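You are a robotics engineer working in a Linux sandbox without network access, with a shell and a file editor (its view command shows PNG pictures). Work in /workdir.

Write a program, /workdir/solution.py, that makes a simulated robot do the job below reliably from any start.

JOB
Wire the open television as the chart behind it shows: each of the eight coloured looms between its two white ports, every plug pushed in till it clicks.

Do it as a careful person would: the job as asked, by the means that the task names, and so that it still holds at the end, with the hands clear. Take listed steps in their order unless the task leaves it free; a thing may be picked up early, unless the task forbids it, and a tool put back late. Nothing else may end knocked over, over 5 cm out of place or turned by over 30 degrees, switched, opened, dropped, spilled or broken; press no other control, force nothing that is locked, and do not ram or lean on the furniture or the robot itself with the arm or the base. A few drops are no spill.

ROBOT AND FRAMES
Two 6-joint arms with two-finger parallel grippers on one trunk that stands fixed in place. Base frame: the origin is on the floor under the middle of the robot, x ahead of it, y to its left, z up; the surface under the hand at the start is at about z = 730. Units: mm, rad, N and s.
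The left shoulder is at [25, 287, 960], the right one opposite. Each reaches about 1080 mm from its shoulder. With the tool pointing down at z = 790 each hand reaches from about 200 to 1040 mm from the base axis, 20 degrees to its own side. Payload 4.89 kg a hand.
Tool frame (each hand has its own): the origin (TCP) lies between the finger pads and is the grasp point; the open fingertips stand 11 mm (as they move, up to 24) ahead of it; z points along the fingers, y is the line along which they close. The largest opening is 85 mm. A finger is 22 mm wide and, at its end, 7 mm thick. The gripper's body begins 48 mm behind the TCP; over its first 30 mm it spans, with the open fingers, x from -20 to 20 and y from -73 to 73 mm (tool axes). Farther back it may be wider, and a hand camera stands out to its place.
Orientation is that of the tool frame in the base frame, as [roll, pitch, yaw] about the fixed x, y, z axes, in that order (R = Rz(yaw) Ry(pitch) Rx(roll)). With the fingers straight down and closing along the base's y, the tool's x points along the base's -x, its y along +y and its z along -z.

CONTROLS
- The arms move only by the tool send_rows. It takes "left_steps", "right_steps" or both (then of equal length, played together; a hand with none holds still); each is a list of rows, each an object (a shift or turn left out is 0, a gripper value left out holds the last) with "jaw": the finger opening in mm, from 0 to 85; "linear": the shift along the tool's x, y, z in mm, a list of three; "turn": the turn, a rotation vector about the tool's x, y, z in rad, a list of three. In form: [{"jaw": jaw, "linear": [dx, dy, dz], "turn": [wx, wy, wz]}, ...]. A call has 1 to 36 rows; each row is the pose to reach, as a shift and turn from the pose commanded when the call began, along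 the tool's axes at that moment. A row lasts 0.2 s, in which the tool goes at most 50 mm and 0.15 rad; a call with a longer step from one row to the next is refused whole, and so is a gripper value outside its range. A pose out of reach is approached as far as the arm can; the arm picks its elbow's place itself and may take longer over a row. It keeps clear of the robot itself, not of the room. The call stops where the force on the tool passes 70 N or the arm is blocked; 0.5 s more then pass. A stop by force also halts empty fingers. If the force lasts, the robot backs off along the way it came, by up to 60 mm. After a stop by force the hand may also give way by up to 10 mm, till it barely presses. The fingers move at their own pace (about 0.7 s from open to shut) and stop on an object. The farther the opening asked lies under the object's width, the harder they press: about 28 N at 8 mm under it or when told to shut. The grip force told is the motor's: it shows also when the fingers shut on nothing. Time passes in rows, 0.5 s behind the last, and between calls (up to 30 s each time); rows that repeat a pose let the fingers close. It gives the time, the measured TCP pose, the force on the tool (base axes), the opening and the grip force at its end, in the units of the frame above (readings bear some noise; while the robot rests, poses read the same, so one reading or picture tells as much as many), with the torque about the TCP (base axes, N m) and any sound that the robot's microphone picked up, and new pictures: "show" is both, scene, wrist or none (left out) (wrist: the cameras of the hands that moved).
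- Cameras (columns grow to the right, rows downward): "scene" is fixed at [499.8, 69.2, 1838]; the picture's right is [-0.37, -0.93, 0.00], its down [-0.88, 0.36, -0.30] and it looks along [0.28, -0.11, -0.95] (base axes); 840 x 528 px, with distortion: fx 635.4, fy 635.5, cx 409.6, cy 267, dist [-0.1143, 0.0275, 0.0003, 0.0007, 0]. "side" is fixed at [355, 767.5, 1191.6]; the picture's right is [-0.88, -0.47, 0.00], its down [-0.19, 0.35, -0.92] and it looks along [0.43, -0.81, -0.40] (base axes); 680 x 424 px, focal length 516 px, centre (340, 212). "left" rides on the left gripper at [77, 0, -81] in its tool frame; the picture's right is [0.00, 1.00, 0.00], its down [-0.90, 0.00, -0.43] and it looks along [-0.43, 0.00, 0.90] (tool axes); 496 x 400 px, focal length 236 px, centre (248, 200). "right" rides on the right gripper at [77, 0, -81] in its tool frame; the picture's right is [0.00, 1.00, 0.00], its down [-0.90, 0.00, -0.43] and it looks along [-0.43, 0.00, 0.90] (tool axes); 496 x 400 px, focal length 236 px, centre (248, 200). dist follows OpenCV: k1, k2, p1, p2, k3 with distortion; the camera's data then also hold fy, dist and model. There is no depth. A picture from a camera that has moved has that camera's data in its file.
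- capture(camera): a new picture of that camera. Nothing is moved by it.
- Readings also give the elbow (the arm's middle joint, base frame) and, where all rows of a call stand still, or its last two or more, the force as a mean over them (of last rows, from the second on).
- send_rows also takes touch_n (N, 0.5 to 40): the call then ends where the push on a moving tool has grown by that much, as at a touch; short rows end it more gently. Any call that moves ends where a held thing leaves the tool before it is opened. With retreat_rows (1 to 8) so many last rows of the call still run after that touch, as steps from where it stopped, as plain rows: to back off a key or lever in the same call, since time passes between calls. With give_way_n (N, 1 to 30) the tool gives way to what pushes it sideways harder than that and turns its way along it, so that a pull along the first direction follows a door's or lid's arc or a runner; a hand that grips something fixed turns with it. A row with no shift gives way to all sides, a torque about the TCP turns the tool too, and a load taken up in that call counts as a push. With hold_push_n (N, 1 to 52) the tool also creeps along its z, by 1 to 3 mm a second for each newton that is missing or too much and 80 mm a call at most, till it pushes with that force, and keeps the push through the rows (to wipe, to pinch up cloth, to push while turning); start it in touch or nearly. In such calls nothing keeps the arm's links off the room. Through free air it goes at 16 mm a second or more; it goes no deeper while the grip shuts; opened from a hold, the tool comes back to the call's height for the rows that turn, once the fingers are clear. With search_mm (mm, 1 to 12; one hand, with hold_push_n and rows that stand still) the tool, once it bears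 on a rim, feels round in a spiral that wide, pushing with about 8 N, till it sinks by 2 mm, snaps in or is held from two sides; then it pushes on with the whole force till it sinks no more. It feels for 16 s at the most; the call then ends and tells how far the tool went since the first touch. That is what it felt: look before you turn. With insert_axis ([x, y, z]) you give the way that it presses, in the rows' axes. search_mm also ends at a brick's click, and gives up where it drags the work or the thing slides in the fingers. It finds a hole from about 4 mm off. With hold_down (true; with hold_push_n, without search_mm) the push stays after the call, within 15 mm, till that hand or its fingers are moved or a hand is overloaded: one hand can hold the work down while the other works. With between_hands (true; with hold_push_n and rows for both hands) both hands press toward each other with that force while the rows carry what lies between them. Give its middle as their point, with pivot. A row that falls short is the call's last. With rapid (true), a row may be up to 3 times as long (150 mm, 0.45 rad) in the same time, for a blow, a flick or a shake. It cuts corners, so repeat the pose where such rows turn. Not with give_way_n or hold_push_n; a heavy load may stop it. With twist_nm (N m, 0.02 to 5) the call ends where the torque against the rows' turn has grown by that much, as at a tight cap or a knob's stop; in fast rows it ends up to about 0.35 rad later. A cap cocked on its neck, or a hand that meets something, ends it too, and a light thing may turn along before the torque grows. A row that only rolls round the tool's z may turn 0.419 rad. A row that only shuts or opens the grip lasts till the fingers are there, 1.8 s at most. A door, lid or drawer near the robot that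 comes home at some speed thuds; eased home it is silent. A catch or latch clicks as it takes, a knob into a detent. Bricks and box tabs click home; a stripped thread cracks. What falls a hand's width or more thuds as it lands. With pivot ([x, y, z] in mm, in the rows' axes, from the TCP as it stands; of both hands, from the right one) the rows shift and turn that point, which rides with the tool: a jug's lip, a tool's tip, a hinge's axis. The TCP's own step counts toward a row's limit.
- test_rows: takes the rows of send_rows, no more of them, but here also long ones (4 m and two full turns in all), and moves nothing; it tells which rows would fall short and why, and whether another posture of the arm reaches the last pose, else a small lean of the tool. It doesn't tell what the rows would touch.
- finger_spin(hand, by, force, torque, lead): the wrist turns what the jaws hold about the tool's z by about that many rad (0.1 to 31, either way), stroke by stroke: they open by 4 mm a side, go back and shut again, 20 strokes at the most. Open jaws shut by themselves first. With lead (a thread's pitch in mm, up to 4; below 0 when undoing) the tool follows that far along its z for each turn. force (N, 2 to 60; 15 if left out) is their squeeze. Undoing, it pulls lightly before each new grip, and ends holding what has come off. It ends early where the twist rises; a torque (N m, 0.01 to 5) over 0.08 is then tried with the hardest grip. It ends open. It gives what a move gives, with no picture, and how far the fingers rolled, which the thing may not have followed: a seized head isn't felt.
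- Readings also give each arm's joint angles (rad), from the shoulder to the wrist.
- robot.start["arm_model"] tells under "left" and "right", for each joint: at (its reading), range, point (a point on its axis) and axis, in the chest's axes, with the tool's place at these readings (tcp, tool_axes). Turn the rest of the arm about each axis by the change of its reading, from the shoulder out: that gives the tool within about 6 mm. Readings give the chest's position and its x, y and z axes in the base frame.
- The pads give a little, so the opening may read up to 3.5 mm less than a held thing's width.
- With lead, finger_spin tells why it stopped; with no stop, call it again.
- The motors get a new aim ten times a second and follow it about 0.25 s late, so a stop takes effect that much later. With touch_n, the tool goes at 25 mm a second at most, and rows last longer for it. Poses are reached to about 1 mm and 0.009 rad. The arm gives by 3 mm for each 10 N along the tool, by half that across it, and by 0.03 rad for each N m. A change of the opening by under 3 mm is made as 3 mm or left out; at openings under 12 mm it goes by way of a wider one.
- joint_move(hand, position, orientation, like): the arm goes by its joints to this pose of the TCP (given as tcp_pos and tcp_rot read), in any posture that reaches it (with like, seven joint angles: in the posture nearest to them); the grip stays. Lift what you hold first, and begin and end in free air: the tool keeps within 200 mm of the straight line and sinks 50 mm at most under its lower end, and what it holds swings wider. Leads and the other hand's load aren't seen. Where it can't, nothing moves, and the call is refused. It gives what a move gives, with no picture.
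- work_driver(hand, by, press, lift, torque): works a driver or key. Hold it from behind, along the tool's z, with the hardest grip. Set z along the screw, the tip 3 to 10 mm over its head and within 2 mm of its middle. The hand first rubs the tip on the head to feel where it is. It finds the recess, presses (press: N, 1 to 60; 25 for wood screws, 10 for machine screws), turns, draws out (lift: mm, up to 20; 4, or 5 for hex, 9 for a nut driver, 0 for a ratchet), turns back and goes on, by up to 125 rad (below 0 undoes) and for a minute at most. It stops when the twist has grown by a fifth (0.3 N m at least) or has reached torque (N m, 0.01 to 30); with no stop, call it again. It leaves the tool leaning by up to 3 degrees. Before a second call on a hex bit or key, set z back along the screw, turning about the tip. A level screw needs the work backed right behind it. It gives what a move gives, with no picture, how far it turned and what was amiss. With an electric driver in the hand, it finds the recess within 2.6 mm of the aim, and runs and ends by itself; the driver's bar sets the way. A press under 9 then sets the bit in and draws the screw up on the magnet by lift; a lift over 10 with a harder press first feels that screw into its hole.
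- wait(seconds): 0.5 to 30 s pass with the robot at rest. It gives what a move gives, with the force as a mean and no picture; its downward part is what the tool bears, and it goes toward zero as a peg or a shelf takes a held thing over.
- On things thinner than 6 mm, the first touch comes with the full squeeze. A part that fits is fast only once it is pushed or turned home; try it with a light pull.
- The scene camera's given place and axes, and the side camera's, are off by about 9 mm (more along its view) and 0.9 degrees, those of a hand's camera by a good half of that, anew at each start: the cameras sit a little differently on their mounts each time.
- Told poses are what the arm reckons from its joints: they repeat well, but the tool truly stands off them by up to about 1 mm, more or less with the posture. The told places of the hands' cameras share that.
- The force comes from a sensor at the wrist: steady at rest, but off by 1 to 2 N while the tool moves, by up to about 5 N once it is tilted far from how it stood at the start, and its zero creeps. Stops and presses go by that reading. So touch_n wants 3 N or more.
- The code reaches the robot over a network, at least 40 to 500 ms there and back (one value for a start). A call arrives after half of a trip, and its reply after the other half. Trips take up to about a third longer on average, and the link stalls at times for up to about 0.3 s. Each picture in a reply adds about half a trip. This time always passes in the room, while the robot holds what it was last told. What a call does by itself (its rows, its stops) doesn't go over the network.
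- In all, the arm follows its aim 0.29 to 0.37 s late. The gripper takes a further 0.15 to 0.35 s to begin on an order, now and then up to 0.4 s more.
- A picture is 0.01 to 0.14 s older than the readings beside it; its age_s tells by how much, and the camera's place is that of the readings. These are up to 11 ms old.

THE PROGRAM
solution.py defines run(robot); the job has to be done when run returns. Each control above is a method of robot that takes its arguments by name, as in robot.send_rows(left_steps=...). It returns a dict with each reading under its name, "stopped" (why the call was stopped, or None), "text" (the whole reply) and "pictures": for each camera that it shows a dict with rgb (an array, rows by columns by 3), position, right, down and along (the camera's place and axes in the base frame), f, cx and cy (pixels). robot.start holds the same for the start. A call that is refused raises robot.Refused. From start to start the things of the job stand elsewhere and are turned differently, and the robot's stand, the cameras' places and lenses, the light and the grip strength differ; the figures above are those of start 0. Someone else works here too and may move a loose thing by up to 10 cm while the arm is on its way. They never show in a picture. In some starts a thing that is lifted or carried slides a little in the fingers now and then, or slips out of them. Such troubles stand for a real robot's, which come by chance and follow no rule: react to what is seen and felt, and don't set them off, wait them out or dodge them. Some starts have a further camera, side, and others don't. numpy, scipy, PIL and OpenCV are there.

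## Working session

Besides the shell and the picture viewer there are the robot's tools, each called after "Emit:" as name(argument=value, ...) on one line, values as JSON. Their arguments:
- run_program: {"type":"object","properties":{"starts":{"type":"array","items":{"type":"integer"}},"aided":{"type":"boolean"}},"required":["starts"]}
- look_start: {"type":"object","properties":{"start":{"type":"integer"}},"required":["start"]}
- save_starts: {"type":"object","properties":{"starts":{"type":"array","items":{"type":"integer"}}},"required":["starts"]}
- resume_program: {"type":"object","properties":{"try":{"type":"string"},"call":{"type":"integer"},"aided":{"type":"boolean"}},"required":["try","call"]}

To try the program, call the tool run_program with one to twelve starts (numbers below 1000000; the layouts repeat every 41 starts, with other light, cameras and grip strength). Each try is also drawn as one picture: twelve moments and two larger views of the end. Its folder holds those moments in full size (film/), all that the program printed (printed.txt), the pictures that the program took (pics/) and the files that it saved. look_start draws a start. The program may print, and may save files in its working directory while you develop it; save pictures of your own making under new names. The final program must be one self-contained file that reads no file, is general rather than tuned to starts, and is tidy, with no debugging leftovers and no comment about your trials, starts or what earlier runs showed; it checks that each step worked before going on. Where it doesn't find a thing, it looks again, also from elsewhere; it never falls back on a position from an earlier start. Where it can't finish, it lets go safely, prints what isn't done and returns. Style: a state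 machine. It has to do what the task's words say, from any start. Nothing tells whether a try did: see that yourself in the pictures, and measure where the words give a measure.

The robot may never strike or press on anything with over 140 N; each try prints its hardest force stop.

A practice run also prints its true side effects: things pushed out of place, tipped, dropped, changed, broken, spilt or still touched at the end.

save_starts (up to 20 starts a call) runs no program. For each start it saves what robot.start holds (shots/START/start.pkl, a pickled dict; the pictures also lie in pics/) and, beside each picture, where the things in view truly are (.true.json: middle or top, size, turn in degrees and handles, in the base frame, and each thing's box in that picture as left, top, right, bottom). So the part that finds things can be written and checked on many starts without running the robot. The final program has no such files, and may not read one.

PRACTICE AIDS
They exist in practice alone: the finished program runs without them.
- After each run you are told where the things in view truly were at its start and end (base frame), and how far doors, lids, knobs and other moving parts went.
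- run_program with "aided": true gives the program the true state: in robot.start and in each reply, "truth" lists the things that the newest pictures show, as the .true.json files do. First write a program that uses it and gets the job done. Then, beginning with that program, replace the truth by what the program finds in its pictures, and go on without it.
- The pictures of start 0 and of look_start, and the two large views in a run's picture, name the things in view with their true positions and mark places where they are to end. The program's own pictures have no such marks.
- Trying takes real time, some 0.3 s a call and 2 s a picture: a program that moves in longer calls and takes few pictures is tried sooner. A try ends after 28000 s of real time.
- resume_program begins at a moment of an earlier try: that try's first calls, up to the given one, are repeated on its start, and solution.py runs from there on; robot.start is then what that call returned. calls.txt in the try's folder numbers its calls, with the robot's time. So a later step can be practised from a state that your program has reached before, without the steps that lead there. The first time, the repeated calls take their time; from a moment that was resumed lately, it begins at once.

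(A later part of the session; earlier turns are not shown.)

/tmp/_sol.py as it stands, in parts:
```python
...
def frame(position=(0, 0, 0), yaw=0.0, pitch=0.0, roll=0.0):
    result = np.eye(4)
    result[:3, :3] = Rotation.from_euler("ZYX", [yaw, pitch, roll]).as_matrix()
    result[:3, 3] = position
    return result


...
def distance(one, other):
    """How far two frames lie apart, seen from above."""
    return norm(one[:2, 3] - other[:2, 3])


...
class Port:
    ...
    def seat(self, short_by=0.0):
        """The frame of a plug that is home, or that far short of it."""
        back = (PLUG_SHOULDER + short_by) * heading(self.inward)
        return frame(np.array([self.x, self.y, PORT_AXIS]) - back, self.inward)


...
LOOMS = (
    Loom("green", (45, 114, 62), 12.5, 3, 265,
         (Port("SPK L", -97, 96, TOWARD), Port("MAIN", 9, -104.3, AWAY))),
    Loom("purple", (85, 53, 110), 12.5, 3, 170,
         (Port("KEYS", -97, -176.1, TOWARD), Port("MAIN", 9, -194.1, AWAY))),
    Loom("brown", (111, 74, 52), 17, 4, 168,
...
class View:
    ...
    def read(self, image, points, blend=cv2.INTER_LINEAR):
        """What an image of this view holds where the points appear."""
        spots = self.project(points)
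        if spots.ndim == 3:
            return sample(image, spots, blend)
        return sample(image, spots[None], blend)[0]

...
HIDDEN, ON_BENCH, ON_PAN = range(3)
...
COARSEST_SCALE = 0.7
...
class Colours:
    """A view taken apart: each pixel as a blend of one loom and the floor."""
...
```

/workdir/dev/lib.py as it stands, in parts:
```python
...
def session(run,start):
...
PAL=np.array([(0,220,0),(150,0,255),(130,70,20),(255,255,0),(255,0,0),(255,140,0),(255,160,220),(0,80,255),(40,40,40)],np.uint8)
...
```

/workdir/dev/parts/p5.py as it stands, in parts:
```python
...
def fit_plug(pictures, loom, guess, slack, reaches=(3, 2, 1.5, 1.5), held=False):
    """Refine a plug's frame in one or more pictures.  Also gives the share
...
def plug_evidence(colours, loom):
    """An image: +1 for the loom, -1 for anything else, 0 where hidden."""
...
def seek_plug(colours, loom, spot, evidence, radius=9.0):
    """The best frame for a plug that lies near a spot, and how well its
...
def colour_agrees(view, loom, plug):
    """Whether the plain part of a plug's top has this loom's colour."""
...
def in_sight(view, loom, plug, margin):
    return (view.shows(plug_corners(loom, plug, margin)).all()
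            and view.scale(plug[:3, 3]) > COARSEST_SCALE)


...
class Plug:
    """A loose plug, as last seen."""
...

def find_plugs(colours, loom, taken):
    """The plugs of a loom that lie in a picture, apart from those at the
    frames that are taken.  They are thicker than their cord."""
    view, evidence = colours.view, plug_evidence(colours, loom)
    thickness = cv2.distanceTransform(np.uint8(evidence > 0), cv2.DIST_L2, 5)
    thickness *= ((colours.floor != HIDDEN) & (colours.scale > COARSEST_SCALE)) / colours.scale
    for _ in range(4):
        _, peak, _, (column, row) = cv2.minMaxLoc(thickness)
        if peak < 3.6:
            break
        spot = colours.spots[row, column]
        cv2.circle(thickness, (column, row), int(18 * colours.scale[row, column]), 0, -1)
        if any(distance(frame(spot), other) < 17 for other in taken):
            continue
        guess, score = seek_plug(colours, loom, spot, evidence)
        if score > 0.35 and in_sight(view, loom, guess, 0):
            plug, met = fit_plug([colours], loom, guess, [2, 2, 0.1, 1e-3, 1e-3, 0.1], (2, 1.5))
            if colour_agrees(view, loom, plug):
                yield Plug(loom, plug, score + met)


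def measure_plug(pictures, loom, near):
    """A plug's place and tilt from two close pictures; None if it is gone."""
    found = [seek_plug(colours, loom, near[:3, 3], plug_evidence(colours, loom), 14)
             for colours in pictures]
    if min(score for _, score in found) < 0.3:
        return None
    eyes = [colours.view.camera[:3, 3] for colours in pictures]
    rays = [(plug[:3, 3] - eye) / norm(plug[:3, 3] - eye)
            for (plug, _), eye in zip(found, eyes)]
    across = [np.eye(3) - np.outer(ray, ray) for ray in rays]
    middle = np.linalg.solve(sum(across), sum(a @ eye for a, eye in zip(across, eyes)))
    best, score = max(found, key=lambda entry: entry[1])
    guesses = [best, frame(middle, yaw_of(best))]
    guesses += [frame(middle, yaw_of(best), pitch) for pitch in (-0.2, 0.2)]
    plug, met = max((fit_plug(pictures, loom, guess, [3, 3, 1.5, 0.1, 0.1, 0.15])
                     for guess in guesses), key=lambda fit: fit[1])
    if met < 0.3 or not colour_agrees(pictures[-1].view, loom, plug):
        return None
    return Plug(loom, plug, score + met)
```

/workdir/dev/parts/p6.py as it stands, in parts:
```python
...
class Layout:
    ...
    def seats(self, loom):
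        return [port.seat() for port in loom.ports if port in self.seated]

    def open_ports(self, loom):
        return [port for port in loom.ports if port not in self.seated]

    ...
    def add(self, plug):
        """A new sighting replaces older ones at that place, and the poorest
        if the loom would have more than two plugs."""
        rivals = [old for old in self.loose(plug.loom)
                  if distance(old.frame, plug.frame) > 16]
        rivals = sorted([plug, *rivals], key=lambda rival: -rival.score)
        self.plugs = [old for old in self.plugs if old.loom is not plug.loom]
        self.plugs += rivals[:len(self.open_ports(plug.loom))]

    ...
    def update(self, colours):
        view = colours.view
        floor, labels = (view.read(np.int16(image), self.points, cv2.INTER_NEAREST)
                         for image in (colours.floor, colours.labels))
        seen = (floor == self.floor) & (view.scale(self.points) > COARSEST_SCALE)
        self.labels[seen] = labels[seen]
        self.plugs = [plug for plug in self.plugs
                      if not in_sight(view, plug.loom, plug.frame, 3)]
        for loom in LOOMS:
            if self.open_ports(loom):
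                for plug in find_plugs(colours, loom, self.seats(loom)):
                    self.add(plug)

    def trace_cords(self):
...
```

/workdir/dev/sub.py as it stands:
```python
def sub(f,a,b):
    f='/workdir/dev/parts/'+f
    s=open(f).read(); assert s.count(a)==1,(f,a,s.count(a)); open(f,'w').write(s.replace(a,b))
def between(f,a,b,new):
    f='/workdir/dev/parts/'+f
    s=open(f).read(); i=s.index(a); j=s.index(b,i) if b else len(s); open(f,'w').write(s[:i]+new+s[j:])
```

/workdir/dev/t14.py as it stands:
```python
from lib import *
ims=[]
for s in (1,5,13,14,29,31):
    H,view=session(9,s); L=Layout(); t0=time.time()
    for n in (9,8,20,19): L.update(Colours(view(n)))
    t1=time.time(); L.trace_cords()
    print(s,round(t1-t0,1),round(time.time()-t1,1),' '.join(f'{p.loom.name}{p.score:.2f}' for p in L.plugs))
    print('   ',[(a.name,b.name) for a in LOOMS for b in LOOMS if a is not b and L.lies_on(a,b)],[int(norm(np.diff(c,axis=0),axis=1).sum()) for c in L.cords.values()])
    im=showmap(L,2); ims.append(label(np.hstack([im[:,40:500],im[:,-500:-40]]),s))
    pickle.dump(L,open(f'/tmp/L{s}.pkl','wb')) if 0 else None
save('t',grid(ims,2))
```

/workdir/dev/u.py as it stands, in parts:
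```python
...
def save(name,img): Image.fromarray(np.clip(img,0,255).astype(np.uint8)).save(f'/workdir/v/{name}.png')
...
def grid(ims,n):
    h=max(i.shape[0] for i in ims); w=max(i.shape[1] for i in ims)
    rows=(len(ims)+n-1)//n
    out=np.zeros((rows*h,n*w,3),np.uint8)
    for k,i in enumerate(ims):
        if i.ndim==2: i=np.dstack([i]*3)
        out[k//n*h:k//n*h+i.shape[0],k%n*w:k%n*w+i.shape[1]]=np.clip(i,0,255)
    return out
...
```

View /workdir/v/t.png

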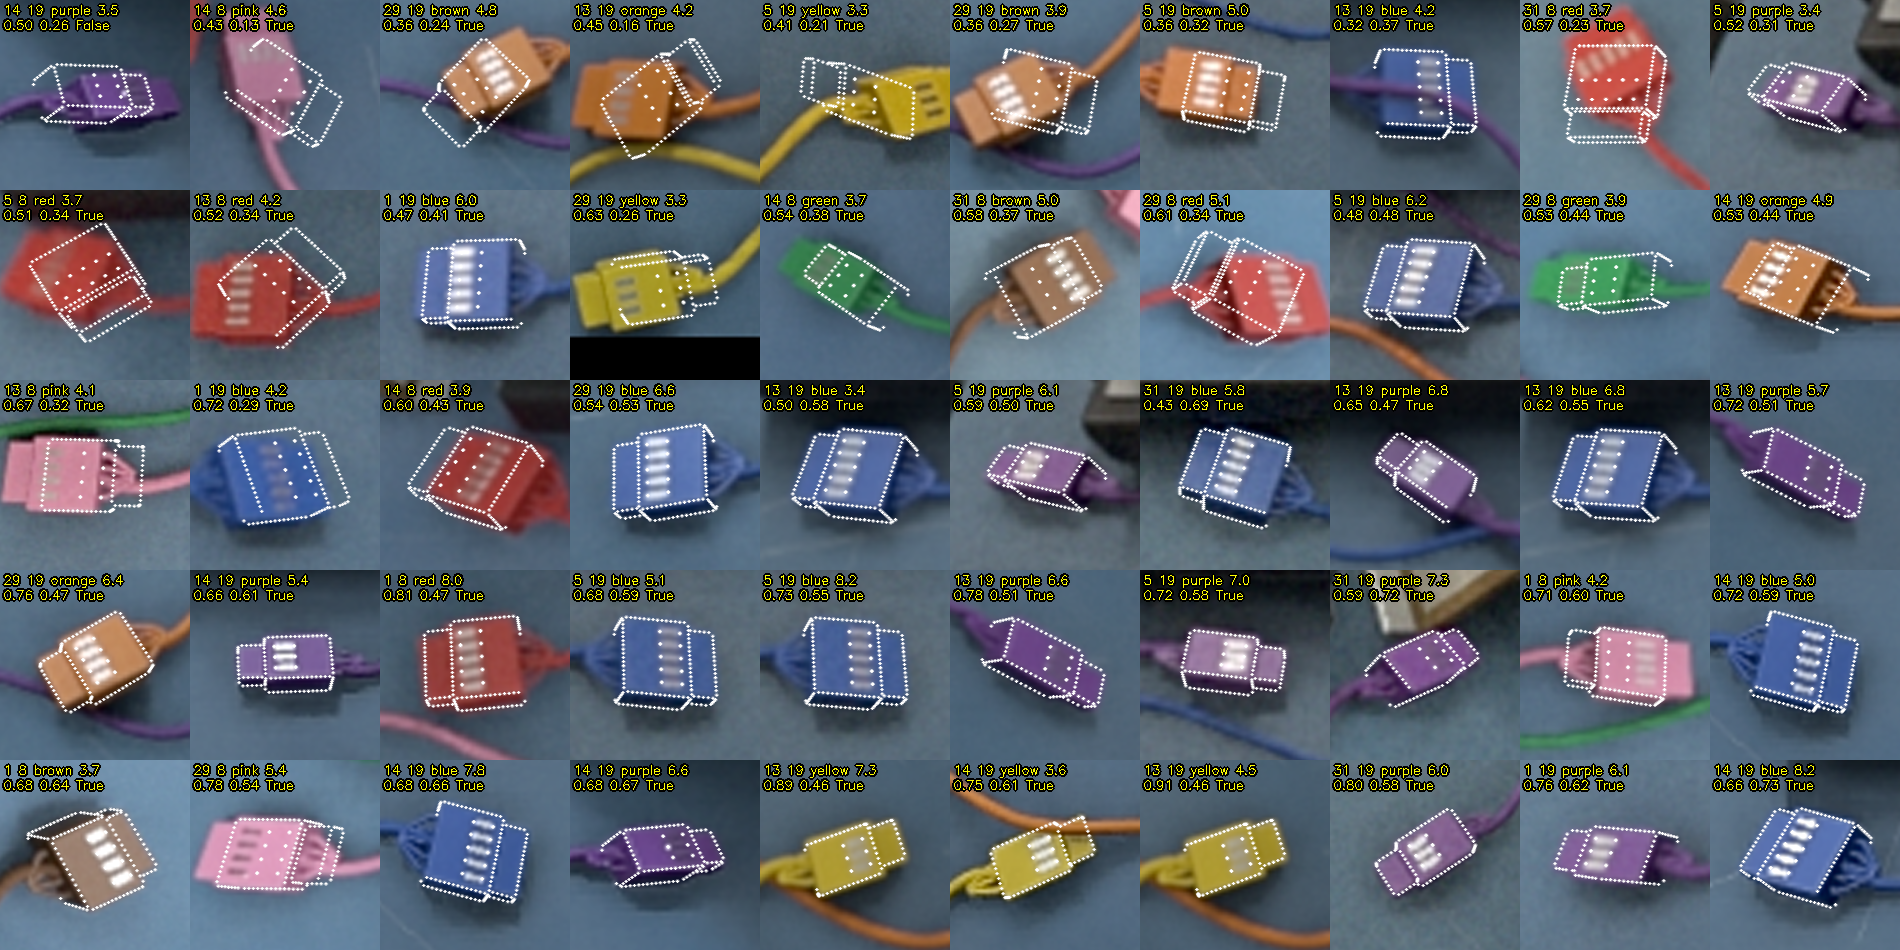

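```bash
cd /workdir/dev && python - <<'E'
from sub import *
between('p5.py','def find_plugs','def measure_plug','''def plug_candidates(colours, loom, taken):
    """What could be plugs of a loom, apart from those at the frames that are
    taken.  A plug is thicker than its cord."""
    view, evidence = colours.view, plug_evidence(colours, loom)
    thickness = cv2.distanceTransform(np.uint8(evidence > 0), cv2.DIST_L2, 5) / colours.scale
    thickness[(colours.floor == HIDDEN) | (colours.scale < COARSEST_SCALE)] = 0
    for _ in range(5):
        _, peak, _, pixel = cv2.minMaxLoc(thickness)
        if peak < 3.4:
            break
        spot, scale = colours.spots[pixel[::-1]], colours.scale[pixel[::-1]]
        cv2.circle(thickness, pixel, int(15 * scale), 0, -1)
        if any(distance(frame(spot), other) < 22 for other in taken):
            continue
        guess, score = seek_plug(colours, loom, spot, evidence, 11)
        if score > 0.28:
            plug, met = fit_plug([colours], loom, guess, [2, 2, 0.1, 1e-3, 1e-3, 0.1], (2, 1.5))
            if score + met > 0.65 and colour_agrees(view, loom, plug):
                yield Plug(loom, plug, score + met)


def find_plugs(colours, looms, taken):
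    """The plugs that a picture shows whole, the clearest first."""
    found = []
    candidates = [plug for loom in looms for plug in plug_candidates(colours, loom, taken)]
    for plug in sorted(candidates, key=lambda plug: -plug.score):
        if all(distance(plug.frame, other.frame) > (24 if other.loom is plug.loom else 11)
               for other in found):
            found.append(plug)
    return [plug for plug in found if in_sight(colours.view, plug.loom, plug.frame, 2)]


''')
sub('p6.py','''        for loom in LOOMS:
            if self.open_ports(loom):
                for plug in find_plugs(colours, loom, self.seats(loom)):
                    self.add(plug)
''','''        for plug in find_plugs(colours, filter(self.open_ports, LOOMS),
                               [port.seat() for port in self.seated]):
            self.add(plug)
''')
sub('p6.py','plug.frame, 3)]','plug.frame, 5)]')
sub('p6.py','distance(old.frame, plug.frame) > 16]','distance(old.frame, plug.frame) > 24]')
E
python t14.py; cat > t16.py <<'E'
from lib import *
ims=[]
for s,n,x,y in [(14,8,-100,430),(14,8,-60,400),(31,8,50,420),(5,19,-100,-240),(1,19,0,-350),(14,19,-10,-370)]:
    H,view=session(9,s); v=view(n); c=Colours(v)
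    X,Y=np.mgrid[x+55:x-55:-.35,y+55:y-55:-.35]; P=np.dstack([X,Y,X*0+733])
    ims.append(v.read(v.rgb,P,cv2.INTER_CUBIC)*1.2); lab=v.read(np.int16(c.labels),P,cv2.INTER_NEAREST); ims.append(PAL[lab])
save('t2',grid(ims,6))
E
python t16.py
```

```text
1 3.4 0.2 green1.75 green1.70 pink1.73 pink1.70 brown1.64 brown1.43 red1.66 red1.53 yellow1.83 yellow1.75 orange1.46 orange1.30 purple1.73 purple1.38 blue1.48 blue0.87
    [('purple', 'orange')] [237, 144, 143, 144, 163, 162, 161, 157]
5 3.7 0.2 pink1.73 pink1.70 green1.71 green1.62 red1.45 red1.45 brown1.54 yellow1.72 yellow1.41 orange1.49 orange1.48 purple1.30 purple1.09 blue1.35 blue0.98
    [('pink', 'red')] [238, 154, 178, 144, 162, 163, 162, 161]
13 4.1 0.2 pink1.89 pink1.81 red1.82 red1.76 green1.76 green1.74 brown1.61 brown1.32 orange1.79 orange1.49 yellow1.55 yellow1.37 purple1.29 purple1.12 blue1.16 blue0.69
    [('purple', 'blue'), ('brown', 'pink'), ('yellow', 'orange')] [237, 146, 142, 145, 163, 163, 161, 162]
14 3.3 0.2 green1.68 green1.50 pink1.70 pink1.61 red1.70 red1.56 brown1.51 brown1.45 orange1.91 orange1.77 yellow1.45 yellow1.42 blue1.55 blue1.41 purple1.35 purple1.27
    [('green', 'pink'), ('brown', 'green'), ('orange', 'yellow'), ('pink', 'brown')] [238, 146, 145, 145, 161, 162, 161, 160]
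29 3.5 0.2 brown1.73 brown1.70 pink1.91 pink1.81 green1.75 green1.73 red1.73 red1.69 yellow1.52 yellow1.46 purple1.51 purple1.50 orange1.70 orange1.45 blue1.46 blue1.11
    [('orange', 'purple')] [238, 146, 143, 143, 163, 161, 162, 162]
31 3.0 0.3 red1.69 red1.67 green1.66 green1.65 brown1.69 brown1.57 pink1.64 pink1.41 yellow1.62 yellow1.39 orange1.77 orange1.68 purple1.47 purple1.31 blue1.58 blue1.11
    [('green', 'red'), ('purple', 'blue'), ('red', 'brown'), ('pink', 'green')] [237, 144, 143, 144, 162, 162, 161, 161]
```

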